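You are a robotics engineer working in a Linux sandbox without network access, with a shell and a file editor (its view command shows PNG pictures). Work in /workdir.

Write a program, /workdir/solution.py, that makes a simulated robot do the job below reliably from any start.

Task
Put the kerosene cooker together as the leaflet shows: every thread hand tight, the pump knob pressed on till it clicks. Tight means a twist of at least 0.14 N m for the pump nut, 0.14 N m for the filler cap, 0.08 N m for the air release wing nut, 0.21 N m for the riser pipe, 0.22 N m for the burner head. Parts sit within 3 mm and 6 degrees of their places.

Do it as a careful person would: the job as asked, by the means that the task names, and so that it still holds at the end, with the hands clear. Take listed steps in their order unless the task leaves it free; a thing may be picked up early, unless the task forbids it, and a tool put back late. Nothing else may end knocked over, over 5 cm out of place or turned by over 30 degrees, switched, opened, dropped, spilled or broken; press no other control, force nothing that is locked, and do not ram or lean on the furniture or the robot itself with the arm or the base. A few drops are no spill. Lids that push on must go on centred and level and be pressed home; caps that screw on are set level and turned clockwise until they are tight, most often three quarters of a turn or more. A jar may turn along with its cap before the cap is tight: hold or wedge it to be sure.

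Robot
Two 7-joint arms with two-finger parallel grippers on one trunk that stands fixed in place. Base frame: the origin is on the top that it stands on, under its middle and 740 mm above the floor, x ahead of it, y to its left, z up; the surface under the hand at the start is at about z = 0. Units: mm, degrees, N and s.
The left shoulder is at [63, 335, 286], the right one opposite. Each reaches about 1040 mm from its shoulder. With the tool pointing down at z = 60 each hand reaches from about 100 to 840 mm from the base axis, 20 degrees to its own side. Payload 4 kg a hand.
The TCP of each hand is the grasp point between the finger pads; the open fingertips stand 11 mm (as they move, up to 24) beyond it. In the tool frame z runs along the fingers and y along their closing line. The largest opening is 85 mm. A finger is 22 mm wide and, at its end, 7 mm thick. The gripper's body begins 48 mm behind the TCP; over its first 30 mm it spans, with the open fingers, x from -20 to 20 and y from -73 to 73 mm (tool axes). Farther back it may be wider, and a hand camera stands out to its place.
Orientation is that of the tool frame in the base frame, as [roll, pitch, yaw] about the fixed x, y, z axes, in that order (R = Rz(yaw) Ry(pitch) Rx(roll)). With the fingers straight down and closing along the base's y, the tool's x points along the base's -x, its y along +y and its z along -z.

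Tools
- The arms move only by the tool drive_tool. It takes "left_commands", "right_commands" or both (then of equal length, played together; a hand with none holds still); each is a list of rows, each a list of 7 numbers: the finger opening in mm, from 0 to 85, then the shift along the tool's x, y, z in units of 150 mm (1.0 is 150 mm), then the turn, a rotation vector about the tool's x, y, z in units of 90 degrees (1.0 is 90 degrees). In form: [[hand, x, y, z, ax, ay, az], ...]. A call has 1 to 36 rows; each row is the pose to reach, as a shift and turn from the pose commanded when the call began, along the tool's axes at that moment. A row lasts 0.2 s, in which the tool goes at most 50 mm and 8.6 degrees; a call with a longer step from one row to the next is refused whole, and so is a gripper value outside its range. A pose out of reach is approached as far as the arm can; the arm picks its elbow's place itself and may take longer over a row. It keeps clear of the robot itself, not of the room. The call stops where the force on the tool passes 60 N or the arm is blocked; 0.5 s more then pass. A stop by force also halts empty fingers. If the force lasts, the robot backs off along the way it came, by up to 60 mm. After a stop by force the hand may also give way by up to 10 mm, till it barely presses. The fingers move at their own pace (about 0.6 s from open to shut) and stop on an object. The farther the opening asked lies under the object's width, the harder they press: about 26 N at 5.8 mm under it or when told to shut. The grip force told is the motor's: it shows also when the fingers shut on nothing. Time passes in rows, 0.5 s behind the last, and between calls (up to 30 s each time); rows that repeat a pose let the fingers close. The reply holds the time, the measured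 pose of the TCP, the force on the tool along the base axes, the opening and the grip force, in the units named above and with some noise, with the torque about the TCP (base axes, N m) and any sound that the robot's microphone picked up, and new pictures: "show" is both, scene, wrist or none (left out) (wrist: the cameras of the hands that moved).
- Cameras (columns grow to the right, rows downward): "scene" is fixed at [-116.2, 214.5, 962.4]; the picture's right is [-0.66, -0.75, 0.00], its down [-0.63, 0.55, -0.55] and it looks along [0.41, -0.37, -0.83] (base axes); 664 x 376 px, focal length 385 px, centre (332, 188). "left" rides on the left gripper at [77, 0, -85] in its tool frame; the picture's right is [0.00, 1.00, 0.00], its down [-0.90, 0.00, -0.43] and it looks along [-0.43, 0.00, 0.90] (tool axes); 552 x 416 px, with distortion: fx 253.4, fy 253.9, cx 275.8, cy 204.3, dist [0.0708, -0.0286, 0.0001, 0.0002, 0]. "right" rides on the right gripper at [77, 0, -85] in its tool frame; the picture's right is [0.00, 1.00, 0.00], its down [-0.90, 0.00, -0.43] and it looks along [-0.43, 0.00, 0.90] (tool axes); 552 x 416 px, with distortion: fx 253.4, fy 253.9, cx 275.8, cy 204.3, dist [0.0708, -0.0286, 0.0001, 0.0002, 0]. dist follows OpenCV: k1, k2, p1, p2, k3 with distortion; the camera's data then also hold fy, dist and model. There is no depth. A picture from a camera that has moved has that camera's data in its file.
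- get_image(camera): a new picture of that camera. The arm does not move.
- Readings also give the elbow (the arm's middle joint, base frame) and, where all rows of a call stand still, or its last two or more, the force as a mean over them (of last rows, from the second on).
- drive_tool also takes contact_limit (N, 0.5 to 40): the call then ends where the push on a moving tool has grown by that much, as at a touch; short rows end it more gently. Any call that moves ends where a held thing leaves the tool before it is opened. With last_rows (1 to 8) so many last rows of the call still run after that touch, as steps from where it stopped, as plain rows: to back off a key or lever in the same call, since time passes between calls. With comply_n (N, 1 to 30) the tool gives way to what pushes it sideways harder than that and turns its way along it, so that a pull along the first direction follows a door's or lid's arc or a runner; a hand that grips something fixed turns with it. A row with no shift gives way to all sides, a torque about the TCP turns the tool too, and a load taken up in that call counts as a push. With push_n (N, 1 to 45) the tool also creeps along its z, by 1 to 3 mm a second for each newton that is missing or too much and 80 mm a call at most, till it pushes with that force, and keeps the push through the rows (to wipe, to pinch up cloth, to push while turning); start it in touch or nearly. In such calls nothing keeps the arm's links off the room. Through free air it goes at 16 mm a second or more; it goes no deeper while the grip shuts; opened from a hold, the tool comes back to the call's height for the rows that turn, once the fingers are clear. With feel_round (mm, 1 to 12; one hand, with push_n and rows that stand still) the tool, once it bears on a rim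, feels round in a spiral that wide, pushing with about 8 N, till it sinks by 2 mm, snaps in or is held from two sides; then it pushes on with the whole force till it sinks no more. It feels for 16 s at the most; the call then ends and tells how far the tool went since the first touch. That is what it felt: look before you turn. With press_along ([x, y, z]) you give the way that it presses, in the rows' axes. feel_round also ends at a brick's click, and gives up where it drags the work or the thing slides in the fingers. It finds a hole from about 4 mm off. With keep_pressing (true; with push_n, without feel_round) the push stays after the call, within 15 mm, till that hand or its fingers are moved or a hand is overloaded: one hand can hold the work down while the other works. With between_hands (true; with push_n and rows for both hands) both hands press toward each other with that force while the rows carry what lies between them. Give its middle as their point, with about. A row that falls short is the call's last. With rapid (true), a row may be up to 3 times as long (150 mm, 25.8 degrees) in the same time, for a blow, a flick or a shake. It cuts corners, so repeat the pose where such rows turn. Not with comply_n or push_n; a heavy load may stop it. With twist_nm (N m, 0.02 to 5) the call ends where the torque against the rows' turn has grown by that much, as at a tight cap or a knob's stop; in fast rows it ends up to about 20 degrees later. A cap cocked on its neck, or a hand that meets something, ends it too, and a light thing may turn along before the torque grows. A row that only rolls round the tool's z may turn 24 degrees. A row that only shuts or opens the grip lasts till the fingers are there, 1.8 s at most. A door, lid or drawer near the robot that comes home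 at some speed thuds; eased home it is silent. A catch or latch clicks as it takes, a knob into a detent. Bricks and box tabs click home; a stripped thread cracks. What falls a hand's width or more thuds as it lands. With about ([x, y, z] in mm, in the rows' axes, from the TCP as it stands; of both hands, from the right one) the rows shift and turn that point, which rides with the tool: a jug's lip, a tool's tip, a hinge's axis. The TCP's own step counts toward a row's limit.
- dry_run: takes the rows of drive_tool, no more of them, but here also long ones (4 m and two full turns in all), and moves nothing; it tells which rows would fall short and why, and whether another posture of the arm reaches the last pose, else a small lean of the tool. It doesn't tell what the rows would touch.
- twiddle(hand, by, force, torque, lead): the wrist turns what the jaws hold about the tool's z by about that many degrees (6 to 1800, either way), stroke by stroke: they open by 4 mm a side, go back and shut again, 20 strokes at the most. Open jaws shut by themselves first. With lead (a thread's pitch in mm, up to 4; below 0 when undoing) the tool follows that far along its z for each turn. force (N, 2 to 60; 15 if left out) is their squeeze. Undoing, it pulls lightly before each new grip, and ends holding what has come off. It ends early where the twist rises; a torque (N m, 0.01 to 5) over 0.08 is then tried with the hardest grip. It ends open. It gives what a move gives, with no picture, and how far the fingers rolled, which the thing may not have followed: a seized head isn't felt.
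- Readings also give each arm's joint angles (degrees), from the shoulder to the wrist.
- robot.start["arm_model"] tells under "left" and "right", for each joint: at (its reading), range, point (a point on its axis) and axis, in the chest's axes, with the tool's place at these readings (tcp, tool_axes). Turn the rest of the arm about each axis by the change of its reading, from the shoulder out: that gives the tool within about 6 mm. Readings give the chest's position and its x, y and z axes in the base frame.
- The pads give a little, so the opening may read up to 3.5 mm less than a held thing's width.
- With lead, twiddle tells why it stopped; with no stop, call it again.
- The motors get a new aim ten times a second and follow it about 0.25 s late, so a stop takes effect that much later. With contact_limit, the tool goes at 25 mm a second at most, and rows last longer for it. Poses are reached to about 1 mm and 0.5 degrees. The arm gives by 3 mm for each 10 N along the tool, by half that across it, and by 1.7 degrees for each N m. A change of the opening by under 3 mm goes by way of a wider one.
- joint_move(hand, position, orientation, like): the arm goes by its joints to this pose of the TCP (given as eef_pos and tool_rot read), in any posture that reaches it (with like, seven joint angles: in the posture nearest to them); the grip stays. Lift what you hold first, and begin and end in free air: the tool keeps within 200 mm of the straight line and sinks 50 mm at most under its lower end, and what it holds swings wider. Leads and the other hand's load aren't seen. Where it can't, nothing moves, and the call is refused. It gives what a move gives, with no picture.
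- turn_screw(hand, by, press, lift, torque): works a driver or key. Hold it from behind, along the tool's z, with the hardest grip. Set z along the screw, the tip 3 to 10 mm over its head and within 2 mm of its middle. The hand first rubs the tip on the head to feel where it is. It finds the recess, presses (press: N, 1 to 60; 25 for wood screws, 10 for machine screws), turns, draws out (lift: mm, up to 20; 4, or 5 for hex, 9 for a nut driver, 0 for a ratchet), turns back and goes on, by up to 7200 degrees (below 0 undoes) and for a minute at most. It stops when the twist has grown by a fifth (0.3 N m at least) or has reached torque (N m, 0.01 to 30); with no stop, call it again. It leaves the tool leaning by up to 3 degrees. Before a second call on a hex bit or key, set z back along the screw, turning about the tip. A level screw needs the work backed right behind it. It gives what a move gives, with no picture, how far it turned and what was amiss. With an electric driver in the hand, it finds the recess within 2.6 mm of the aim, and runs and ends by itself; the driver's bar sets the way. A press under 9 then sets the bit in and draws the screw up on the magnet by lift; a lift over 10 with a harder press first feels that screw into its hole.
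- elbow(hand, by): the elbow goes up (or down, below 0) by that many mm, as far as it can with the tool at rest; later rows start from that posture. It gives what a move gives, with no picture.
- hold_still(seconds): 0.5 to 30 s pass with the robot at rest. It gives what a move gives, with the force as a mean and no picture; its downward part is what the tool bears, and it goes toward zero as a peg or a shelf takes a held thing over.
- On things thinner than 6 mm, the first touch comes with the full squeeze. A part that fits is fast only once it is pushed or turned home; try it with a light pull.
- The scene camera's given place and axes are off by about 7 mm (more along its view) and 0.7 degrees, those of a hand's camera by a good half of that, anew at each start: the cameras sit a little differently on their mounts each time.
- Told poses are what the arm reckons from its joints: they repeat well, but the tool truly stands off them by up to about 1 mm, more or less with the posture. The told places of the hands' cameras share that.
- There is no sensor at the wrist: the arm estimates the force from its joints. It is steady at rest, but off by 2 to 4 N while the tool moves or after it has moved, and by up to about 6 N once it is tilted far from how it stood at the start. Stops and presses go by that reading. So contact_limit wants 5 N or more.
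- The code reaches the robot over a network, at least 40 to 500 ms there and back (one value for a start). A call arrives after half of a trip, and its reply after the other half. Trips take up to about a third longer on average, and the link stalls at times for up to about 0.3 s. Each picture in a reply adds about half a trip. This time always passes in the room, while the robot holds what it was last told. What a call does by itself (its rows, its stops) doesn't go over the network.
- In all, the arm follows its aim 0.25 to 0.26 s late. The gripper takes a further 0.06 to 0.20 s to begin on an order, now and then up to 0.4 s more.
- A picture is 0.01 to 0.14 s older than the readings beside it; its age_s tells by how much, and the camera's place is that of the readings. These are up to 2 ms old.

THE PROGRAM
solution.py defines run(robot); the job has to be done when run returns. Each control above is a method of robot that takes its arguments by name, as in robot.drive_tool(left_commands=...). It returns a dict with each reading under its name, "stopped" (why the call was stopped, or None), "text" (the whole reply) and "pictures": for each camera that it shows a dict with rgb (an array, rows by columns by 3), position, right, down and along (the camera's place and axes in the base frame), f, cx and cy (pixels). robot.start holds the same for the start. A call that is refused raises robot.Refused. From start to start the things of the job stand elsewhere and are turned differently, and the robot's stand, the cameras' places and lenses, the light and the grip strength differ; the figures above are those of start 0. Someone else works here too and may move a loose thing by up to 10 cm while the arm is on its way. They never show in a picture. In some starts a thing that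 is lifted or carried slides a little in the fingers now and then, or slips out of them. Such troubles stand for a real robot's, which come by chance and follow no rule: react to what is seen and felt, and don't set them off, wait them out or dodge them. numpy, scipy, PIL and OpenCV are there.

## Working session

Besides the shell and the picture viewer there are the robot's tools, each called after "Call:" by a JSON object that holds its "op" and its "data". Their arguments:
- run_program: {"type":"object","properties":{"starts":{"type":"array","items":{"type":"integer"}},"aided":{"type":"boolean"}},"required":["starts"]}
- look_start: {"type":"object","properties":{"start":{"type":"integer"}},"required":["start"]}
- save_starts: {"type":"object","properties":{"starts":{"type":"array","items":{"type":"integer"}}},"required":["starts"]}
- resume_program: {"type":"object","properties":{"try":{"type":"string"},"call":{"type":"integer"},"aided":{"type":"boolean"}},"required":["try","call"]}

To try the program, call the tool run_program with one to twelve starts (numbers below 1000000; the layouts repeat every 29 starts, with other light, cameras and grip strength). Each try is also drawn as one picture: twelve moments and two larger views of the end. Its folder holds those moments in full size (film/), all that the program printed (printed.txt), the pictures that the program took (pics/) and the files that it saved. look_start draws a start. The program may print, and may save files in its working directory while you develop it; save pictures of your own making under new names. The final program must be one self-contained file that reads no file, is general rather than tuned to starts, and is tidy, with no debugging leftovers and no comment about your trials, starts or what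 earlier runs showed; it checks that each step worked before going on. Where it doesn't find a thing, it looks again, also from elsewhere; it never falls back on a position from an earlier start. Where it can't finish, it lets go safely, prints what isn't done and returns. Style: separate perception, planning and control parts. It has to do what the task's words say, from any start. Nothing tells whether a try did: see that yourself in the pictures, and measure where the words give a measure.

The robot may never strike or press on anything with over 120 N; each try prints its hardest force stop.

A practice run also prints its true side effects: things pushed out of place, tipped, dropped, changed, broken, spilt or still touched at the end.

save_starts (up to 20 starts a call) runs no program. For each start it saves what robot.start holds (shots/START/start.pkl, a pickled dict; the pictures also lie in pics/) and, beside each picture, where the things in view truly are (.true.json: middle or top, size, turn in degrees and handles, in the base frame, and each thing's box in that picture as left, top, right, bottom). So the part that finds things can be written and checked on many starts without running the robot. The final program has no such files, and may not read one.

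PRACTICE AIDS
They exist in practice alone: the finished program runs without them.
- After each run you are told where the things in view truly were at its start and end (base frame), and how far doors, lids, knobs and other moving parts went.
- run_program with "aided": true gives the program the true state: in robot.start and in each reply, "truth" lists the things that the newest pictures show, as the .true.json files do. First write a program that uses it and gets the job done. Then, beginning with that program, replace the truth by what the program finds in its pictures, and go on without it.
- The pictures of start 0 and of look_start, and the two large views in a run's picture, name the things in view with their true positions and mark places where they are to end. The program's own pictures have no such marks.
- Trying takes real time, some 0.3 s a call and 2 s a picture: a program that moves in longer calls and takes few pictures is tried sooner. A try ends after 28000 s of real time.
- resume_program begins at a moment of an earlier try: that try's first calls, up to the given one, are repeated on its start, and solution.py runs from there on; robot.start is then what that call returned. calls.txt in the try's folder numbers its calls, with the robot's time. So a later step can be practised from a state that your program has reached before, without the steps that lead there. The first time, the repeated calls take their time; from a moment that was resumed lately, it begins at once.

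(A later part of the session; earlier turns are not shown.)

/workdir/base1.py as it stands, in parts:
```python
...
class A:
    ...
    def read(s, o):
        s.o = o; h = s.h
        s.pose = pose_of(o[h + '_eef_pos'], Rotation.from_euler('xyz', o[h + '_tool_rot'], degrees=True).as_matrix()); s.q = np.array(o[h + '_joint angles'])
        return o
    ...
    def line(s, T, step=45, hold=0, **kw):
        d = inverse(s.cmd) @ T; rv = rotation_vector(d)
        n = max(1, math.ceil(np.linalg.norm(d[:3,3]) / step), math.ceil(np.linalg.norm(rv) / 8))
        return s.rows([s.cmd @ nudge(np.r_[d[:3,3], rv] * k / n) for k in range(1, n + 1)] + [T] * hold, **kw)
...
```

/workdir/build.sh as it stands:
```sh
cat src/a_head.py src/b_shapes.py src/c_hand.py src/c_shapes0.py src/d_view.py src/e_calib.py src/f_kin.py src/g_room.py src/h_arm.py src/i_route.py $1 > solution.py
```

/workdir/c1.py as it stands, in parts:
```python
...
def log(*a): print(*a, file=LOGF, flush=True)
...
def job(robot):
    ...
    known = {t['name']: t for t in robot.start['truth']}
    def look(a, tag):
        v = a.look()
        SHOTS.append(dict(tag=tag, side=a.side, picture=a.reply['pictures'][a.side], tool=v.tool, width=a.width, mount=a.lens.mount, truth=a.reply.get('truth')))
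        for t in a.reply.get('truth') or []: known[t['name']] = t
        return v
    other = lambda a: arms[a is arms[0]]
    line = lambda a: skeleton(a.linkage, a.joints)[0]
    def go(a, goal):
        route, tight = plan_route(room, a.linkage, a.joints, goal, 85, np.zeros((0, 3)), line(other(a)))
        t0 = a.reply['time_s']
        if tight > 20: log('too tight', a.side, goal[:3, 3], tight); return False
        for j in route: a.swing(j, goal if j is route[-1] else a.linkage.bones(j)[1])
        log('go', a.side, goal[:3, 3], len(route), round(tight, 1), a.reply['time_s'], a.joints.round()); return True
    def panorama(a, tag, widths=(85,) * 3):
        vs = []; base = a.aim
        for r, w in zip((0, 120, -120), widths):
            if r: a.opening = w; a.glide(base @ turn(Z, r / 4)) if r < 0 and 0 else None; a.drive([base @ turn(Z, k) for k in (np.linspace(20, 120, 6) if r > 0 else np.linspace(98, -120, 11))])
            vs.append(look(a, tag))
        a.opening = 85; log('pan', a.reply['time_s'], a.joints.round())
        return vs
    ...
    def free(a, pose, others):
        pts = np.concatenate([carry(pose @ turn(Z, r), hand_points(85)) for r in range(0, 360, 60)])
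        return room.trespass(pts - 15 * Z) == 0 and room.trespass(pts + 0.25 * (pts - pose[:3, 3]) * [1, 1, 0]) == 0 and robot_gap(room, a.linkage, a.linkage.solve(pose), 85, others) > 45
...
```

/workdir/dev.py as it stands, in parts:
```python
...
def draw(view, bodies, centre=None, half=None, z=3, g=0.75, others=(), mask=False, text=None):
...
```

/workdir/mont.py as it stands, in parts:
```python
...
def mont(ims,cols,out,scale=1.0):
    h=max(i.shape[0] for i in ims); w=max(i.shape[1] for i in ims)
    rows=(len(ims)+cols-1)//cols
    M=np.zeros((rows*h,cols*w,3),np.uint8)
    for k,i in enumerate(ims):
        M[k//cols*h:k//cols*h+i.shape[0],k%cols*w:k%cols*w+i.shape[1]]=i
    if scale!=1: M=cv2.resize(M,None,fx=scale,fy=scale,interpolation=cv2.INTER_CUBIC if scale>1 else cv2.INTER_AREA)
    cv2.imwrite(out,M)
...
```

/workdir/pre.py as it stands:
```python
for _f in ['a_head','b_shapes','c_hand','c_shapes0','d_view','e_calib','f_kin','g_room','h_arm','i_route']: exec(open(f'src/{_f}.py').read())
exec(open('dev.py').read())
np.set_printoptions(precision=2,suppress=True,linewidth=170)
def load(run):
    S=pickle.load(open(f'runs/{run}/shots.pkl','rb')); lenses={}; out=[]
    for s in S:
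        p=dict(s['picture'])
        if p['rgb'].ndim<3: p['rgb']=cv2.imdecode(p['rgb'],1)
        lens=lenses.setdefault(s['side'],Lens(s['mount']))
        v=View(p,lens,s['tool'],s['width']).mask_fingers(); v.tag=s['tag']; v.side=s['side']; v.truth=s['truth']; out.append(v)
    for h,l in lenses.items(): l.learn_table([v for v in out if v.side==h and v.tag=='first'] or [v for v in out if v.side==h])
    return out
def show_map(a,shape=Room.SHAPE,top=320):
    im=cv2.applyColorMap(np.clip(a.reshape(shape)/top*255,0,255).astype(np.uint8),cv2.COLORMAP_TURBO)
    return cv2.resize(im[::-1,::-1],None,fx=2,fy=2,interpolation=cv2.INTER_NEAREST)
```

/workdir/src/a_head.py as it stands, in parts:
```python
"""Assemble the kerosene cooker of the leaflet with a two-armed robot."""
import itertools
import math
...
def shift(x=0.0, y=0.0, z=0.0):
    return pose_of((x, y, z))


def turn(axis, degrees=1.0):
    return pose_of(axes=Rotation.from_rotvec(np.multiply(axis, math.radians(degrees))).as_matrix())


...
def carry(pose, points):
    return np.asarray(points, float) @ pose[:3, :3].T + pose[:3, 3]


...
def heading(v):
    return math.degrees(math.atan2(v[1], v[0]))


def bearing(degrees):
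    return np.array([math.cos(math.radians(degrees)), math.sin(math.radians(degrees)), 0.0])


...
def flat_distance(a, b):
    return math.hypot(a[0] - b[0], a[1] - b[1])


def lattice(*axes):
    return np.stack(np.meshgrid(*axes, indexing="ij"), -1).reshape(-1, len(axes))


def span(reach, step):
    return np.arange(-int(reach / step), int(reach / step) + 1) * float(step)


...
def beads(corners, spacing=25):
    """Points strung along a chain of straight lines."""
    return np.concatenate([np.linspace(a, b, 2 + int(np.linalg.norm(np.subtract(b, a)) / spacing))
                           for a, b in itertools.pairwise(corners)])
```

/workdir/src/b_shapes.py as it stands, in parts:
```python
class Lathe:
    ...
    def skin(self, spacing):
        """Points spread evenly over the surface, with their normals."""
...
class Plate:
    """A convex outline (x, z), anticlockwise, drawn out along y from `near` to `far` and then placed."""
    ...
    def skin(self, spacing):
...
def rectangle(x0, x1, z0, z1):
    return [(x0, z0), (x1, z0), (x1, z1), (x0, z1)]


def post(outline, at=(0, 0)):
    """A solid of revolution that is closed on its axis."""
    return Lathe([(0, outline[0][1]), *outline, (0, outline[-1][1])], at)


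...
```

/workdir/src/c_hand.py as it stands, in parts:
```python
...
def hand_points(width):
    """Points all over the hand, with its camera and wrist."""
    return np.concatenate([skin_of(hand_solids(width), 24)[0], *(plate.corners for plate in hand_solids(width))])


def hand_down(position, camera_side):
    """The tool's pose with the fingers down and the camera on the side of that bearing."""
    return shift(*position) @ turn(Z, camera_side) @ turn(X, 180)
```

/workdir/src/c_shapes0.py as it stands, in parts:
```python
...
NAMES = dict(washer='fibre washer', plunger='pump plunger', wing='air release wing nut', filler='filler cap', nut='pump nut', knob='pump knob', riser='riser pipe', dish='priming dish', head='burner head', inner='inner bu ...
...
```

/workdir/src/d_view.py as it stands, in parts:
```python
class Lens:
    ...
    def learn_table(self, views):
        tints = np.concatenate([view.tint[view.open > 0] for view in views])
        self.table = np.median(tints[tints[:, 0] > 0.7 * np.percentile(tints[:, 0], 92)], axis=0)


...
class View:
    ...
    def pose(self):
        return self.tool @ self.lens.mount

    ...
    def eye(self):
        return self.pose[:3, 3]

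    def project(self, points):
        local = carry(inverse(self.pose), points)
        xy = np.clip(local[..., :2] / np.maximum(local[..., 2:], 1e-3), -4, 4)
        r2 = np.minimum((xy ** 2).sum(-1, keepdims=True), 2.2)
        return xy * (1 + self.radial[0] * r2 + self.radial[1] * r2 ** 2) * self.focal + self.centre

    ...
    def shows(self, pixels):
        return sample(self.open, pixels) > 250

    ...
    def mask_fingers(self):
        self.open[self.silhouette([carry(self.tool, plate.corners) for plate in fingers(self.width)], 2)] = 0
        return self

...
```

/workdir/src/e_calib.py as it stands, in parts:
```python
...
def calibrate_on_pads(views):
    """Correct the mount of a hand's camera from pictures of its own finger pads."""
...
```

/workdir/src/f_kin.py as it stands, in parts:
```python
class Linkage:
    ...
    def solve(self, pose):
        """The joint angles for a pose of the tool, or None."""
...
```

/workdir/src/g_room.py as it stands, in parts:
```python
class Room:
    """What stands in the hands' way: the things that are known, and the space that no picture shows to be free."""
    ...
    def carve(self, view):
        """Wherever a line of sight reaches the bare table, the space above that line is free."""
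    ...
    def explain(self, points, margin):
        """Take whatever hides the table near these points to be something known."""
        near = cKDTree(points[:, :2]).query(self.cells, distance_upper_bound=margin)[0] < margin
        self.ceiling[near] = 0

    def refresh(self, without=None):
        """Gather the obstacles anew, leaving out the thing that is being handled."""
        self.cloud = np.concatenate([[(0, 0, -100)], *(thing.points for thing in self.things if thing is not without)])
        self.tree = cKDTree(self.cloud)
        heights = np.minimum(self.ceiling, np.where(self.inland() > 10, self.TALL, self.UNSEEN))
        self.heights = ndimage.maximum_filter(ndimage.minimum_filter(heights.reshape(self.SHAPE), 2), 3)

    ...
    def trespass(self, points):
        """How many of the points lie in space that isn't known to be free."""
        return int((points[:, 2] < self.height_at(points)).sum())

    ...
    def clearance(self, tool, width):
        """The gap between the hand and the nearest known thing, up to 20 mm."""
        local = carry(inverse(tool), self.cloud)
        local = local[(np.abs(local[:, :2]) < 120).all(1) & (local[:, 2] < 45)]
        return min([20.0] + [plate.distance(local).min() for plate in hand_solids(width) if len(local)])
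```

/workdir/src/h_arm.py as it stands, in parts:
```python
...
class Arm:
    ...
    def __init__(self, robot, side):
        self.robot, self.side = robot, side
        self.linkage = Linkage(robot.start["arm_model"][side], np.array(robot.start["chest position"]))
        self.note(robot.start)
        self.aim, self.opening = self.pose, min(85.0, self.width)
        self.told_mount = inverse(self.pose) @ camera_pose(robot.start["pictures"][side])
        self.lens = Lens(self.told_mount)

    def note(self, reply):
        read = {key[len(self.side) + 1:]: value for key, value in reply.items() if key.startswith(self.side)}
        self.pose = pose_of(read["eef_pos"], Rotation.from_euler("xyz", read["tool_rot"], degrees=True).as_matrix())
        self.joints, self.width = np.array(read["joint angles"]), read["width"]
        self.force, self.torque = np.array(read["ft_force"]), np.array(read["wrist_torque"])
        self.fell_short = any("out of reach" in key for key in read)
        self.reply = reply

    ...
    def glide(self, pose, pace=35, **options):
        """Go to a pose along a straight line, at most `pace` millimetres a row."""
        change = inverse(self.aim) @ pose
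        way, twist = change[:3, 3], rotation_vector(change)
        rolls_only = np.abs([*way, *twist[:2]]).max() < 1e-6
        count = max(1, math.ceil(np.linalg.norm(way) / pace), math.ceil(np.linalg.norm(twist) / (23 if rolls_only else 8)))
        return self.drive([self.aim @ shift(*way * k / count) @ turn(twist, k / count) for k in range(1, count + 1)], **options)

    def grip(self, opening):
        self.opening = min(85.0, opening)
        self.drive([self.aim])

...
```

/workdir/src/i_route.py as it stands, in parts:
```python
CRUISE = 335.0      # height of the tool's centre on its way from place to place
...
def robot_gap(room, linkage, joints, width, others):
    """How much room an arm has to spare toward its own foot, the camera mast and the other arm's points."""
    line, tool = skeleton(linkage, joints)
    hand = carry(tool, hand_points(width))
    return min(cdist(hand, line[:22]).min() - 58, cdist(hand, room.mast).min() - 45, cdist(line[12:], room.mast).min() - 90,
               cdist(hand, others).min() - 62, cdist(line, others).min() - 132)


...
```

```bash
cd /workdir; cat > src/j_survey.py <<'E'
class Coverage:
    """Chooses where to take the next picture of the table from."""

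    def __init__(self, room, arms, views):
        self.room, self.picked = room, np.flatnonzero((np.indices(room.SHAPE) % 3 == 0).all(0))
        self.points = np.c_[room.cells[self.picked], np.zeros(len(self.picked))]
        self.counts = sum(self.covered(view) for view in views).astype(float)
        self.stands = []
        for arm in arms:
            trial = copy.copy(next(view for view in views if view.lens is arm.lens and view.width > 80))
            for out, side, roll in itertools.product((290, 380, 470, 560), span(110, 14), (0, -80, 80, -150, 150)):
                trial.tool = hand_down(arm.foot + out * bearing(side) + (CRUISE - 20) * Z, side + roll)
                if arm.linkage.solve(trial.tool) is not None:
                    self.stands.append((arm, trial.tool, self.covered(trial)))

    def covered(self, view):
        steep = np.linalg.norm(self.points[:, :2] - view.eye[:2], axis=1) < 0.95 * view.eye[2]
        return steep & view.shows(view.project(self.points))

    def add(self, view):
        self.counts += self.covered(view)

    def ranked(self, middle, radius):
        """The stands that would add something to what is known around a point, the best first."""
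        near = np.linalg.norm(self.points[:, :2] - middle[:2], axis=1) < radius
        inland = self.room.inland()[self.picked]
        cluttered = ndimage.maximum_filter(self.room.ceiling.reshape(self.room.SHAPE), 3).ravel()[self.picked] > 0
        worth = near * np.where(self.counts == 0, inland > -120, cluttered * (inland > 0) * (self.counts < 4) * 2 / (1 + self.counts))
        gains = [worth @ covered for _, _, covered in self.stands]
        return [(gains[k], *self.stands[k][:2]) for k in np.argsort(gains)[::-1]]


E
sed -i 's/^import itertools/import copy\nimport itertools/' src/a_head.py
python - <<'E'
p='src/h_arm.py'; s=open(p).read()
s=s.replace("        self.note(robot.start)\n","        self.foot = self.linkage.shoulder * [1, 1, 0]\n        self.note(robot.start)\n")
open(p,'w').write(s)
s=open('c1.py').read()
a=s.index("    def panorama(")
s=s[:a]+'''    def free(a, pose, others, margin=10):
        pts = carry(pose, hand_points(85))
        return a.linkage.solve(pose) is not None and room.trespass(pts - margin * Z) == 0 and room.clearance(pose, 85) > 15 and robot_gap(room, a.linkage, a.linkage.solve(pose), 85, others) > 10
    views = []
    for a in arms:
        way = -np.sign(a.joints[6] * a.linkage.signs[6]); vs = []
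        for w in (85, 45, 12):
            if vs: a.opening = w; a.glide(a.aim @ turn(Z, 60 * way))
            vs.append(look(a, 'first'))
        a.grip(85)
        f = calibrate_on_pads(vs); log('pads', f.support, a.joints)
        for s in SHOTS:
            if s['side'] == a.side: s['mount'] = a.lens.mount
        for v in vs: v.mask_fingers()
        a.lens.learn_table(vs)
        for v in vs: room.carve(v)
        views += vs
    tank = np.array(known['cooker tank']['centre'])
    def park(a):
        sg = 1 if a.side == 'left' else -1
        for b in range(45, -31, -15):
            g = hand_down(a.foot + 320 * bearing(b * sg) + CRUISE * Z, b * sg)
            if free(a, g, line(other(a))):
                if flat_distance(g[:, 3], a.pose[:, 3]) > 30: go(a, g)
                return
    foot = lambda a: beads([a.foot, a.foot + 600 * Z])
    def visit(a, g, tag):
        if not free(a, g, foot(other(a))): return None
        try:
            if not free(a, g, line(other(a))) or not go(a, g):
                park(other(a))
                if not free(a, g, line(other(a))) or not go(a, g): return None
        except Setback as e: log('SETBACK', e); return None
        v = look(a, tag).mask_fingers(); room.carve(v); return v
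    cover = Coverage(room, arms, views)
    for k in range(16):
        room.refresh(); v = None
        for gain, a, g in cover.ranked(tank, 600):
            if gain < 12: break
            v = visit(a, g, 'survey')
            if v: log('gain', gain); break
        if not v: break
        cover.add(v)
    class T: pass
    def add(pts):
        t = T(); t.points = pts; room.things.append(t); room.explain(pts, 30)
    for t in [t for t in ALL if t['name'] in NAMES.values() or t['name'] in ('rod holder', 'parts board')]:
        if t['name'] == 'parts board': P = shift(*t['centre'][:2]) @ turn(Z, t['yaw']); add(carry(P, Plate(rectangle(-150, 150, 0, 8), -150, 150).skin(8)[0])); continue
        lo, hi = t['foot_top_z']; r = t['size'][0] / 2 + (12 if t['name'] == 'cooker tank' else 0)
        if t['name'] == 'rod holder': add(carry(shift(*t['centre'][:2]) @ turn(Z, t['yaw']), Plate(rectangle(-130, 130, 0, 40), -28, 28).skin(6)[0])); continue
        add(post([(r if t['tilt'] < 30 else 33, lo), (r if t['tilt'] < 30 else 33, hi)], t['centre'][:2]).skin(5)[0])
    b = known.get('fibre washer')
    if b and 'parts board' not in known: room.explain(carry(shift(*b['centre'][:2]) @ turn(Z, b['yaw']) @ shift(88, 111), lattice(span(135, 10), span(150, 10), [0])), 30)
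    for a in arms: room.explain(a.foot[None], 90)
    room.refresh()
    for a in arms:
        az = heading(tank - a.foot)
        for roll in (-120, 0, 120): visit(a, hand_down([*tank[:2], 175], az + roll), 'tank')
    rng = np.random.RandomState(int(abs(tank[0] * 7 + tank[1])))
    names = [n for n in known if n in NAMES.values() and n not in ('cooker tank',)]
    chosen = [n for n in names if known[n]['tilt'] > 3] + list(rng.choice(names, 3, replace=False))
    for n in dict.fromkeys(chosen):
        t = known[n]; p = np.array(t['centre']); top = t['foot_top_z'][1]
        a = min(arms, key=lambda a: abs(flat_distance(p, a.foot) - 420)); az = heading(p - a.foot); last = None
        for roll in ((-120, 0, 120) if t['tilt'] > 3 else (rng.uniform(-120, 120),)):
            for out in (0, 40, 80):
                if visit(a, hand_down(p * [1, 1, 0] + out * bearing(az) + (top + 100) * Z, az + roll), 'close ' + n): last = a.aim; break
        if last is not None:
            for z in (30, 60):
                low = shift(z=z - 100) @ last
                if free(a, low, line(other(a)), 0):
                    try: a.glide(low); look(a, 'near ' + n); a.glide(last)
                    except Setback as e: log('SETBACK', e)
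                    break
'''
s=s.replace("        for t in a.reply.get('truth') or []: known[t['name']] = t\n","""        for t in a.reply.get('truth') or []:
            known[t['name']] = t
            if not any(u['name'] == t['name'] and u['centre'] == t['centre'] for u in ALL): ALL.append(t)
""").replace("    def look(a, tag):","    ALL = list(robot.start['truth'])\n    def look(a, tag):")
open('c1.py','w').write(s)
E
sed -i 's#src/i_route.py#src/i_route.py src/j_survey.py#' build.sh; sed -i "s/'i_route'\]/'i_route','j_survey']/" pre.py; sh build.sh c1.py; grep -h -o '{"name": "\(parts board\|rod holder\)"[^}]*}' shots/*/pics/*.true.json | cut -c1-170 | head -5; grep -h -o '{"name": "fibre washer"[^}]*}' shots/1/pics/*.true.json | head -1
```

```text
{"name": "parts board", "centre": [330.0, -425.0, 8.0], "size": [270.0, 300.0, 16.0], "yaw": -90.0, "tilt": 0, "foot_top_z": [0.0, 16.0], "box": [-7, -9, 148, 148]}
{"name": "parts board", "centre": [330.0, -425.0, 8.0], "size": [270.0, 300.0, 16.0], "yaw": -90.0, "tilt": 0, "foot_top_z": [0.0, 16.0], "box": [236, -10, 481, 166]}
{"name": "parts board", "centre": [330.0, -425.0, 8.0], "size": [270.0, 300.0, 16.0], "yaw": -90.0, "tilt": 0, "foot_top_z": [0.0, 16.0], "box": [319, 195, 479, 310]}
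{"name": "fibre washer", "centre": [219.0, -337.0, 18.0], "size": [25.0, 24.0, 3.0], "yaw": -90.0, "tilt": 0, "foot_top_z": [16.0, 19.0]}
```

Call:
{"op": "run_program", "data": {"starts": [21,0,9,18,2,3,4,24], "aided": true}}

```text
start 21: the program ran to its end; ended at 236 s after 60 calls; force stops 0; side effects: none; picture: runs/016_start21/film.png
truly, at the start (base frame, mm): cooker tank middle [479.0, 94.0, 57.0], turned 166.0 degrees; pump plunger middle [587.0, 243.0, 46.0], turned -174.0 degrees; fibre washer middle [313.0, 131.0, 18.0], turned 180.0 degrees; priming dish middle [186.0, 109.0, 15.0], turned 13.0 degrees; inner burner cap middle [278.0, 215.0, 11.0], turned 93.0 degrees; outer burner cap middle [481.0, -68.0, 15.0], turned 6.0 degrees; cooker leg middle [794.0, 264.0, 106.0], turned -174.0 degrees; cooker leg middle [742.0, 259.0, 106.0], turned -174.0 degrees; cooker leg middle [690.0, 254.0, 106.0], turned -174.0 degrees; cooker leg middle [639.0, 248.0, 106.0], turned -174.0 degrees; pan support middle [751.0, -2.0, 11.0], turned -83.0 degrees; pump nut middle [107.0, -33.0, 16.0], turned -16.0 degrees; pump knob middle [239.0, 316.0, 13.0], turned 12.0 degrees; filler cap middle [235.0, -86.0, 17.0], turned 12.0 degrees; air release wing nut middle [137.0, 27.0, 22.0], turned -38.0 degrees; riser pipe middle [299.0, 68.0, 40.0], turned 65.0 degrees
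truly, at the end (base frame, mm): cooker tank middle [479.0, 94.0, 57.0], turned 166.0 degrees; pump plunger middle [587.0, 243.0, 46.0], turned -174.0 degrees; fibre washer middle [313.0, 131.0, 18.0], turned 180.0 degrees; priming dish middle [186.0, 109.0, 15.0], turned 13.0 degrees; inner burner cap middle [278.0, 215.0, 11.0], turned 93.0 degrees; outer burner cap middle [481.0, -68.0, 15.0], turned 6.0 degrees; cooker leg middle [794.0, 264.0, 106.0], turned -174.0 degrees; cooker leg middle [742.0, 259.0, 106.0], turned -174.0 degrees; cooker leg middle [690.0, 254.0, 106.0], turned -174.0 degrees; cooker leg middle [639.0, 248.0, 106.0], turned -174.0 degrees; pan support middle [751.0, -2.0, 11.0], turned -83.0 degrees; pump nut middle [107.0, -33.0, 16.0], turned -16.0 degrees; pump knob middle [239.0, 316.0, 13.0], turned 12.0 degrees; filler cap middle [235.0, -86.0, 17.0], turned 12.0 degrees; air release wing nut middle [137.0, 27.0, 22.0], turned -38.0 degrees; riser pipe middle [299.0, 68.0, 40.0], turned 65.0 degrees

start 0: the program ran to its end; ended at 296 s after 95 calls; force stops 0; side effects: none; picture: runs/016_start0/film.png
truly, at the start (base frame, mm): cooker tank middle [322.0, -141.0, 57.0], turned -102.0 degrees; pump plunger middle [196.0, 39.0, 46.0], turned -82.0 degrees; fibre washer middle [219.0, -337.0, 18.0], turned -90.0 degrees; priming dish middle [482.0, -529.0, 14.0], turned -163.0 degrees; inner burner cap middle [130.0, -153.0, 11.0], turned 62.0 degrees; outer burner cap middle [218.0, -611.0, 15.0], turned 0.0 degrees; cooker leg middle [166.0, 245.0, 106.0], turned -82.0 degrees; cooker leg middle [174.0, 193.0, 106.0], turned -82.0 degrees; cooker leg middle [181.0, 142.0, 106.0], turned -82.0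 degrees; cooker leg middle [189.0, 90.0, 106.0], turned -82.0 degrees; pan support middle [403.0, 151.0, 11.0], turned -82.0 degrees; pump nut middle [353.0, -491.0, 16.0], turned 174.0 degrees; pump knob middle [311.0, -314.0, 21.0], turned 160.0 degrees; filler cap middle [455.0, -302.0, 17.0], turned 71.0 degrees; air release wing nut middle [235.0, -490.0, 22.0], turned -37.0 degrees; burner head middle [390.0, -597.0, 26.0], turned -139.0 degrees
truly, at the end (base frame, mm): cooker tank middle [322.0, -141.0, 57.0], turned -102.0 degrees; pump plunger middle [196.0, 39.0, 46.0], turned -82.0 degrees; fibre washer middle [219.0, -337.0, 18.0], turned -90.0 degrees; inner burner cap middle [130.0, -153.0, 11.0], turned 62.0 degrees; cooker leg middle [166.0, 245.0, 106.0], turned -82.0 degrees; cooker leg middle [174.0, 193.0, 106.0], turned -82.0 degrees; cooker leg middle [181.0, 142.0, 106.0], turned -82.0 degrees; cooker leg middle [189.0, 90.0, 106.0], turned -82.0 degrees; pan support middle [403.0, 151.0, 11.0], turned -82.0 degrees; pump nut middle [353.0, -491.0, 16.0], turned 174.0 degrees; pump knob middle [311.0, -314.0, 21.0], turned 160.0 degrees; filler cap middle [455.0, -302.0, 17.0], turned 71.0 degrees; air release wing nut middle [235.0, -490.0, 22.0], turned -37.0 degrees; burner head middle [390.0, -597.0, 26.0], turned -139.0 degrees; rod holder middle [181.0, 142.0, 20.0], turned -82.0 degrees; cup lid middle [419.0, 329.0, 10.0], turned -90.0 degrees

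start 9: the program ran to its end; ended at 292 s after 86 calls; force stops 0; side effects: none; picture: runs/016_start9/film.png
truly, at the start (base frame, mm): cooker tank middle [414.0, -119.0, 57.0], turned -87.0 degrees; pump plunger middle [137.0, 14.0, 46.0], turned -80.0 degrees; fibre washer middle [219.0, -337.0, 18.0], turned -90.0 degrees; inner burner cap middle [543.0, -597.0, 11.0], turned 136.0 degrees; outer burner cap middle [579.0, -313.0, 15.0], turned 176.0 degrees; cooker leg middle [100.0, 219.0, 106.0], turned -80.0 degrees; cooker leg middle [109.0, 168.0, 106.0], turned -80.0 degrees; cooker leg middle [118.0, 117.0, 106.0], turned -80.0 degrees; cooker leg middle [128.0, 65.0, 106.0], turned -80.0 degrees; pan support middle [344.0, 164.0, 11.0], turned 98.0 degrees; pump nut middle [272.0, -204.0, 8.0], turned 141.0 degrees; pump knob middle [380.0, -609.0, 13.0], turned -164.0 degrees; filler cap middle [170.0, -273.0, 9.0], turned -178.0 degrees; air release wing nut middle [226.0, -191.0, 14.0], turned -92.0 degrees; riser pipe middle [361.0, -537.0, 40.0], turned 24.0 degrees; burner head middle [504.0, -311.0, 20.0], turned -86.0 degrees
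truly, at the end (base frame, mm): cooker tank middle [414.0, -119.0, 57.0], turned -87.0 degrees; pump plunger middle [137.0, 14.0, 46.0], turned -80.0 degrees; fibre washer middle [219.0, -337.0, 18.0], turned -90.0 degrees; priming dish middle [192.0, -121.0, 7.0], turned -22.0 degrees; inner burner cap middle [543.0, -597.0, 11.0], turned 136.0 degrees; outer burner cap middle [579.0, -313.0, 15.0], turned 176.0 degrees; cooker leg middle [100.0, 219.0, 106.0], turned -80.0 degrees; cooker leg middle [109.0, 168.0, 106.0], turned -80.0 degrees; cooker leg middle [118.0, 117.0, 106.0], turned -80.0 degrees; cooker leg middle [128.0, 65.0, 106.0], turned -80.0 degrees; pan support middle [344.0, 164.0, 11.0], turned 98.0 degrees; pump nut middle [272.0, -204.0, 8.0], turned 141.0 degrees; pump knob middle [380.0, -609.0, 13.0], turned -164.0 degrees; filler cap middle [170.0, -273.0, 9.0], turned -178.0 degrees; air release wing nut middle [226.0, -191.0, 14.0], turned -92.0 degrees; riser pipe middle [361.0, -537.0, 40.0], turned 24.0 degrees

start 18: the program ran to its end; ended at 226 s after 59 calls; force stops 0; side effects: none; picture: runs/016_start18/film.png
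truly, at the start (base frame, mm): cooker tank middle [276.0, -455.0, 57.0], turned -32.0 degrees; pump plunger middle [176.0, -259.0, 46.0], turned -90.0 degrees; fibre washer middle [216.0, -642.0, 18.0], turned -90.0 degrees; priming dish middle [300.0, -898.0, 7.0], turned 107.0 degrees; inner burner cap middle [430.0, -706.0, 19.0], turned -29.0 degrees; outer burner cap middle [286.0, -678.0, 23.0], turned 41.0 degrees; cooker leg middle [177.0, -51.0, 106.0], turned -90.0 degrees; cooker leg middle [177.0, -103.0, 106.0], turned -90.0 degrees; cooker leg middle [177.0, -155.0, 106.0], turned -90.0 degrees; cooker leg middle [177.0, -207.0, 106.0], turned -90.0 degrees; pan support middle [390.0, -180.0, 11.0], turned -176.0 degrees; pump nut middle [429.0, -838.0, 16.0], turned -23.0 degrees; pump knob middle [125.0, -587.0, 13.0], turned -84.0 degrees; filler cap middle [116.0, -495.0, 9.0], turned -130.0 degrees; air release wing nut middle [465.0, -538.0, 14.0], turned -111.0 degrees; riser pipe middle [450.0, -396.0, 32.0], turned -13.0 degrees
truly, at the end (base frame, mm): cooker tank middle [276.0, -455.0, 57.0], turned -32.0 degrees; pump plunger middle [176.0, -259.0, 46.0], turned -90.0 degrees; fibre washer middle [216.0, -642.0, 18.0], turned -90.0 degrees; priming dish middle [300.0, -898.0, 7.0], turned 107.0 degrees; inner burner cap middle [430.0, -706.0, 19.0], turned -29.0 degrees; outer burner cap middle [286.0, -678.0, 23.0], turned 41.0 degrees; cooker leg middle [177.0, -103.0, 106.0], turned -90.0 degrees; cooker leg middle [177.0, -155.0, 106.0], turned -90.0 degrees; cooker leg middle [177.0, -207.0, 106.0], turned -90.0 degrees; pan support middle [390.0, -180.0, 11.0], turned -176.0 degrees; pump nut middle [429.0, -838.0, 16.0],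 turned -23.0 degrees; pump knob middle [125.0, -587.0, 13.0], turned -84.0 degrees; filler cap middle [116.0, -495.0, 9.0], turned -130.0 degrees; air release wing nut middle [465.0, -538.0, 14.0], turned -111.0 degrees; riser pipe middle [450.0, -396.0, 32.0], turned -13.0 degrees; burner head middle [152.0, -841.0, 20.0], turned 94.0 degrees

start 2: the program ran to its end; ended at 255 s after 78 calls; force stops 0; side effects: none; picture: runs/016_start2/film.png
truly, at the start (base frame, mm): cooker tank middle [343.0, -280.0, 57.0], turned -90.0 degrees; pump plunger middle [112.0, -67.0, 46.0], turned -111.0 degrees; fibre washer middle [210.0, -430.0, 18.0], turned -90.0 degrees; priming dish middle [551.0, -555.0, 7.0], turned -53.0 degrees; inner burner cap middle [274.0, -450.0, 19.0], turned -104.0 degrees; outer burner cap middle [150.0, -428.0, 18.0], turned -116.0 degrees; cooker leg middle [186.0, 127.0, 106.0], turned -111.0 degrees; cooker leg middle [168.0, 78.0, 106.0], turned -111.0 degrees; cooker leg middle [149.0, 30.0, 106.0], turned -111.0 degrees; cooker leg middle [131.0, -19.0, 106.0], turned -111.0 degrees; pan support middle [375.0, 24.0, 11.0], turned 91.0 degrees; pump nut middle [265.0, -570.0, 16.0], turned -24.0 degrees; pump knob middle [367.0, -422.0, 21.0], turned -67.0 degrees; filler cap middle [409.0, -714.0, 9.0], turned 10.0 degrees; air release wing nut middle [392.0, -593.0, 22.0], turned 2.0 degrees; riser pipe middle [369.0, -717.0, 12.0], turned -164.0 degrees
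truly, at the end (base frame, mm): cooker tank middle [343.0, -280.0, 57.0], turned -90.0 degrees; pump plunger middle [112.0, -67.0, 46.0], turned -111.0 degrees; fibre washer middle [210.0, -430.0, 18.0], turned -90.0 degrees; inner burner cap middle [274.0, -450.0, 19.0], turned -104.0 degrees; outer burner cap middle [150.0, -428.0, 18.0], turned -116.0 degrees; cooker leg middle [186.0, 127.0, 106.0], turned -111.0 degrees; cooker leg middle [168.0, 78.0, 106.0], turned -111.0 degrees; cooker leg middle [149.0, 30.0, 106.0], turned -111.0 degrees; cooker leg middle [131.0, -19.0, 106.0], turned -111.0 degrees; pan support middle [375.0, 24.0, 11.0], turned 91.0 degrees; pump nut middle [265.0, -570.0, 16.0], turned -24.0 degrees; pump knob middle [367.0, -422.0, 21.0], turned -67.0 degrees; burner head middle [150.0, -213.0, 26.0], turned 90.0 degrees; parts board middle [322.0, -517.0, 8.0], turned -90.0 degrees; rod holder middle [149.0, 30.0, 20.0], turned -111.0 degrees; cup lid middle [245.0, 229.0, 10.0], turned -90.0 degrees

start 3: the program ran to its end; ended at 205 s after 75 calls; force stops 0; side effects: none; picture: runs/016_start3/film.png
truly, at the start (base frame, mm): cooker tank middle [151.0, -162.0, 57.0], turned -11.0 degrees; fibre washer middle [219.0, -337.0, 18.0], turned -90.0 degrees; priming dish middle [235.0, -394.0, 15.0], turned -4.0 degrees; inner burner cap middle [277.0, -581.0, 13.0], turned 1.0 degrees; outer burner cap middle [390.0, -509.0, 23.0], turned 119.0 degrees; cooker leg middle [120.0, 203.0, 106.0], turned -80.0 degrees; cooker leg middle [129.0, 152.0, 106.0], turned -80.0 degrees; cooker leg middle [137.0, 101.0, 106.0], turned -80.0 degrees; cooker leg middle [146.0, 49.0, 106.0], turned -80.0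 degrees; pan support middle [417.0, -20.0, 11.0], turned 169.0 degrees; pump nut middle [433.0, -610.0, 8.0], turned 153.0 degrees; pump knob middle [320.0, -240.0, 13.0], turned -47.0 degrees; filler cap middle [476.0, -212.0, 9.0], turned -23.0 degrees; air release wing nut middle [265.0, -622.0, 14.0], turned 99.0 degrees; riser pipe middle [319.0, -476.0, 40.0], turned 172.0 degrees; burner head middle [502.0, -333.0, 26.0], turned 133.0 degrees
truly, at the end (base frame, mm): cooker tank middle [151.0, -162.0, 57.0], turned -11.0 degrees; pump plunger middle [155.0, -2.0, 46.0], turned -80.0 degrees; fibre washer middle [219.0, -337.0, 18.0], turned -90.0 degrees; priming dish middle [235.0, -394.0, 15.0], turned -4.0 degrees; inner burner cap middle [277.0, -581.0, 13.0], turned 1.0 degrees; outer burner cap middle [390.0, -509.0, 23.0], turned 119.0 degrees; cooker leg middle [120.0, 203.0, 106.0], turned -80.0 degrees; cooker leg middle [129.0, 152.0, 106.0], turned -80.0 degrees; cooker leg middle [137.0, 101.0, 106.0], turned -80.0 degrees; cooker leg middle [146.0, 49.0, 106.0], turned -80.0 degrees; pan support middle [417.0, -20.0, 11.0], turned 169.0 degrees; pump nut middle [433.0, -610.0, 8.0], turned 153.0 degrees; pump knob middle [320.0, -240.0, 13.0], turned -47.0 degrees; filler cap middle [476.0, -212.0, 9.0], turned -23.0 degrees; air release wing nut middle [265.0, -622.0, 14.0], turned 99.0 degrees; riser pipe middle [319.0, -476.0, 40.0], turned 172.0 degrees

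start 4: the program ran to its end; ended at 248 s after 75 calls; force stops 0; side effects: none; picture: runs/016_start4/film.png
truly, at the start (base frame, mm): cooker tank middle [404.0, 20.0, 57.0], turned 166.0 degrees; fibre washer middle [219.0, -237.0, 18.0], turned -90.0 degrees; priming dish middle [308.0, -156.0, 7.0], turned 43.0 degrees; inner burner cap middle [370.0, -392.0, 19.0], turned 36.0 degrees; outer burner cap middle [343.0, -538.0, 15.0], turned 162.0 degrees; cooker leg middle [195.0, 326.0, 106.0], turned -89.0 degrees; cooker leg middle [196.0, 274.0, 106.0], turned -89.0 degrees; cooker leg middle [197.0, 222.0, 106.0], turned -89.0 degrees; cooker leg middle [198.0, 170.0, 106.0], turned -89.0 degrees; pan support middle [385.0, 268.0, 11.0], turned -93.0 degrees; pump nut middle [141.0, -528.0, 8.0], turned 131.0 degrees; pump knob middle [393.0, -511.0, 13.0], turned -37.0 degrees; air release wing nut middle [233.0, -107.0, 14.0], turned 25.0 degrees; riser pipe middle [416.0, -139.0, 32.0], turned 147.0 degrees; burner head middle [354.0, -310.0, 34.0], turned 40.0 degrees; cooker leaflet middle [695.0, 40.0, 133.0], turned -82.0 degrees
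truly, at the end (base frame, mm): cooker tank middle [404.0, 20.0, 57.0], turned 166.0 degrees; pump plunger middle [199.0, 118.0, 46.0], turned -89.0 degrees; fibre washer middle [219.0, -237.0, 18.0], turned -90.0 degrees; priming dish middle [308.0, -156.0, 7.0], turned 43.0 degrees; inner burner cap middle [370.0, -392.0, 19.0], turned 36.0 degrees; outer burner cap middle [343.0, -538.0, 15.0], turned 162.0 degrees; cooker leg middle [195.0, 326.0, 106.0], turned -89.0 degrees; cooker leg middle [196.0, 274.0, 106.0], turned -89.0 degrees; cooker leg middle [197.0, 222.0, 106.0], turned -89.0 degrees; cooker leg middle [198.0, 170.0, 106.0], turned -89.0 degrees; pan support middle [385.0, 268.0, 11.0], turned -93.0 degrees; pump nut middle [141.0, -528.0, 8.0], turned 131.0 degrees; pump knob middle [393.0, -511.0, 13.0], turned -37.0 degrees; filler cap middle [175.0, 44.0, 9.0], turned 124.0 degrees; air release wing nut middle [233.0, -107.0, 14.0], turned 25.0 degrees; riser pipe middle [416.0, -139.0, 32.0], turned 147.0 degrees

start 24: the program ran to its end; ended at 267 s after 80 calls; force stops 0; side effects: none; picture: runs/016_start24/film.png
truly, at the start (base frame, mm): cooker tank middle [338.0, 153.0, 57.0], turned 172.0 degrees; fibre washer middle [219.0, -37.0, 18.0], turned -90.0 degrees; priming dish middle [257.0, -138.0, 15.0], turned -177.0 degrees; inner burner cap middle [508.0, 48.0, 11.0], turned 76.0 degrees; outer burner cap middle [70.0, -104.0, 15.0], turned -130.0 degrees; cooker leg middle [163.0, 526.0, 106.0], turned -74.0 degrees; cooker leg middle [177.0, 476.0, 106.0], turned -74.0 degrees; cooker leg middle [191.0, 426.0, 106.0], turned -74.0 degrees; cooker leg middle [205.0, 376.0, 106.0], turned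 -74.0 degrees; pan support middle [448.0, 421.0, 11.0], turned -82.0 degrees; pump nut middle [313.0, -337.0, 8.0], turned 140.0 degrees; pump knob middle [205.0, -334.0, 13.0], turned -13.0 degrees; filler cap middle [200.0, 83.0, 9.0], turned 151.0 degrees; air release wing nut middle [452.0, -228.0, 22.0], turned -124.0 degrees; riser pipe middle [373.0, -192.0, 40.0], turned 116.0 degrees; burner head middle [510.0, -100.0, 20.0], turned 102.0 degrees
truly, at the end (base frame, mm): cooker tank middle [338.0, 153.0, 57.0], turned 172.0 degrees; fibre washer middle [219.0, -37.0, 18.0], turned -90.0 degrees; priming dish middle [257.0, -138.0, 15.0], turned -177.0 degrees; inner burner cap middle [508.0, 48.0, 11.0], turned 76.0 degrees; outer burner cap middle [70.0, -104.0, 15.0], turned -130.0 degrees; cooker leg middle [177.0, 476.0, 106.0], turned -74.0 degrees; cooker leg middle [191.0, 426.0, 106.0], turned -74.0 degrees; cooker leg middle [205.0, 376.0, 106.0], turned -74.0 degrees; pan support middle [448.0, 421.0, 11.0], turned -82.0 degrees; pump nut middle [313.0, -337.0, 8.0], turned 140.0 degrees; pump knob middle [205.0, -334.0, 13.0], turned -13.0 degrees; filler cap middle [200.0, 83.0, 9.0], turned 151.0 degrees; air release wing nut middle [452.0, -228.0, 22.0], turned -124.0 degrees; riser pipe middle [373.0, -192.0, 40.0], turned 116.0 degrees; burner head middle [510.0, -100.0, 20.0], turned 102.0 degrees; parts board middle [330.0, -125.0, 8.0], turned -90.0 degrees
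```

```bash
cd /workdir; for k in 21 0 9 18 2 3 4 24; do echo $k gains $(grep gain runs/016_start$k/log.txt | awk '{printf "%d ",$2}') '|' $(grep -c tight runs/016_start$k/log.txt) tight $(grep SETB runs/016_start$k/log.txt | cut -c1-150); done; python - <<'E'
exec(open('pre.py').read())
ims=[]
for k in (21,0,9,18,2,3,4,24):
    vs=load(f'016_start{k}'); room=Room([0,0,900])
    for v in vs:
        if v.tag in('first','survey'): room.carve(v)
    room.refresh(); im=show_map(room.heights)
    for v in vs:
        if v.tag in('first','survey'):
            c=(v.eye[:2]-Room.CORNER)/10; cv2.circle(im,(int(500-2*c[1]),int(330-2*c[0])),3,(255,255,255),-1)
    ims.append(im[20:280,60:460]); print(k,[ (t,sum(v.tag==t for v in vs)) for t in dict.fromkeys(v.tag for v in vs if not v.tag.startswith('near'))][2:])
mont(ims,4,'tmp/m1.png',0.9)
E
```

```text
21 gains 217 169 141 102 73 57 39 33 21 20 18 12 12 | 233 tight
0 gains 311 185 171 129 110 108 99 75 47 39 24 22 16 14 | 3 tight
9 gains 264 202 151 124 114 81 51 47 38 33 25 19 17 | 2 tight
18 gains 264 218 176 122 97 89 56 40 39 29 | 0 tight
2 gains 208 181 124 113 93 67 57 41 31 19 18 | 0 tight
3 gains 260 136 89 88 74 49 31 26 14 | 0 tight
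4 gains 236 203 151 107 99 94 55 49 40 37 24 22 16 15 | 0 tight
24 gains 177 164 112 100 85 75 66 43 30 27 17 15 13 13 | 0 tight
21 [('tank', 3)]
0 [('tank', 6), ('close priming dish', 3), ('close riser pipe', 3), ('close pan support', 1), ('close pump nut', 1), ('close pump plunger', 1)]
9 [('tank', 6), ('close burner head', 3), ('close priming dish', 1), ('close fibre washer', 1), ('close pump knob', 1)]
18 [('tank', 3), ('close burner head', 3), ('close priming dish', 1), ('close pan support', 1)]
2 [('tank', 6), ('close riser pipe', 3), ('close cooker leg', 1), ('close filler cap', 1), ('close fibre washer', 1)]
3 [('tank', 6), ('close inner burner cap', 3), ('close riser pipe', 1), ('close pump nut', 1), ('close pan support', 1)]
4 [('tank', 6), ('close pump knob', 3), ('close inner burner cap', 1), ('close riser pipe', 1)]
24 [('tank', 6), ('close burner head', 3), ('close pan support', 1), ('close air release wing nut', 1)]
```

View /workdir/tmp/m1.png

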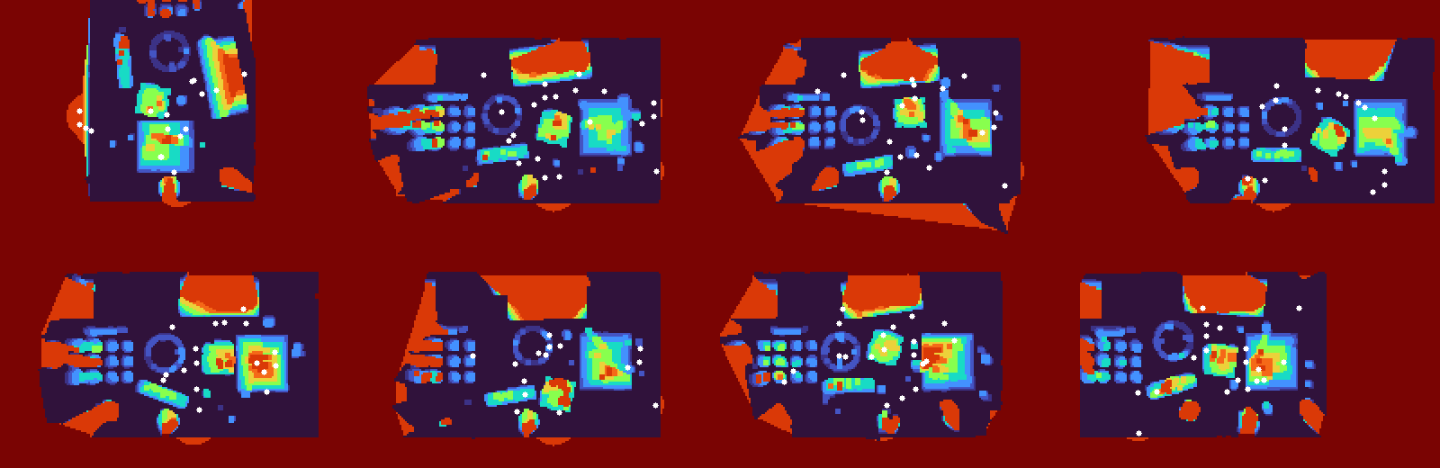

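```bash
cd /workdir; cat > g4.py <<'E'
exec(open('pre.py').read())
def truth_of(v,name):
    t=[t for t in v.truth if t['name']==name]
    return min(t,key=lambda t:np.linalg.norm(np.array(t['centre'])-v.tool[:3,3])) if t else None
if __name__=='__main__':
  ims=[]
  for k,name,n in ((9,'burner head',4),(24,'burner head',4),(2,'riser pipe',4),(3,'inner burner cap',4),(4,'pump knob',4),(9,'fibre washer',2),(2,'fibre washer',2),(24,'air release wing nut',2),(0,'pump plunger',1),(0,'priming dish',2),(9,'pump knob',1),(3,'riser pipe',1),(3,'pump nut',1)):
    vs=[v for v in load(f'016_start{k}') if v.tag.endswith(name)][-n:]
    for v in vs:
        t=truth_of(v,name)
        if t: ims.append(draw(v,[],t['centre'],50,2,.6))
  mont(ims,8,'tmp/m1.png')
E
python g4.py
```

```text
(no output)
```

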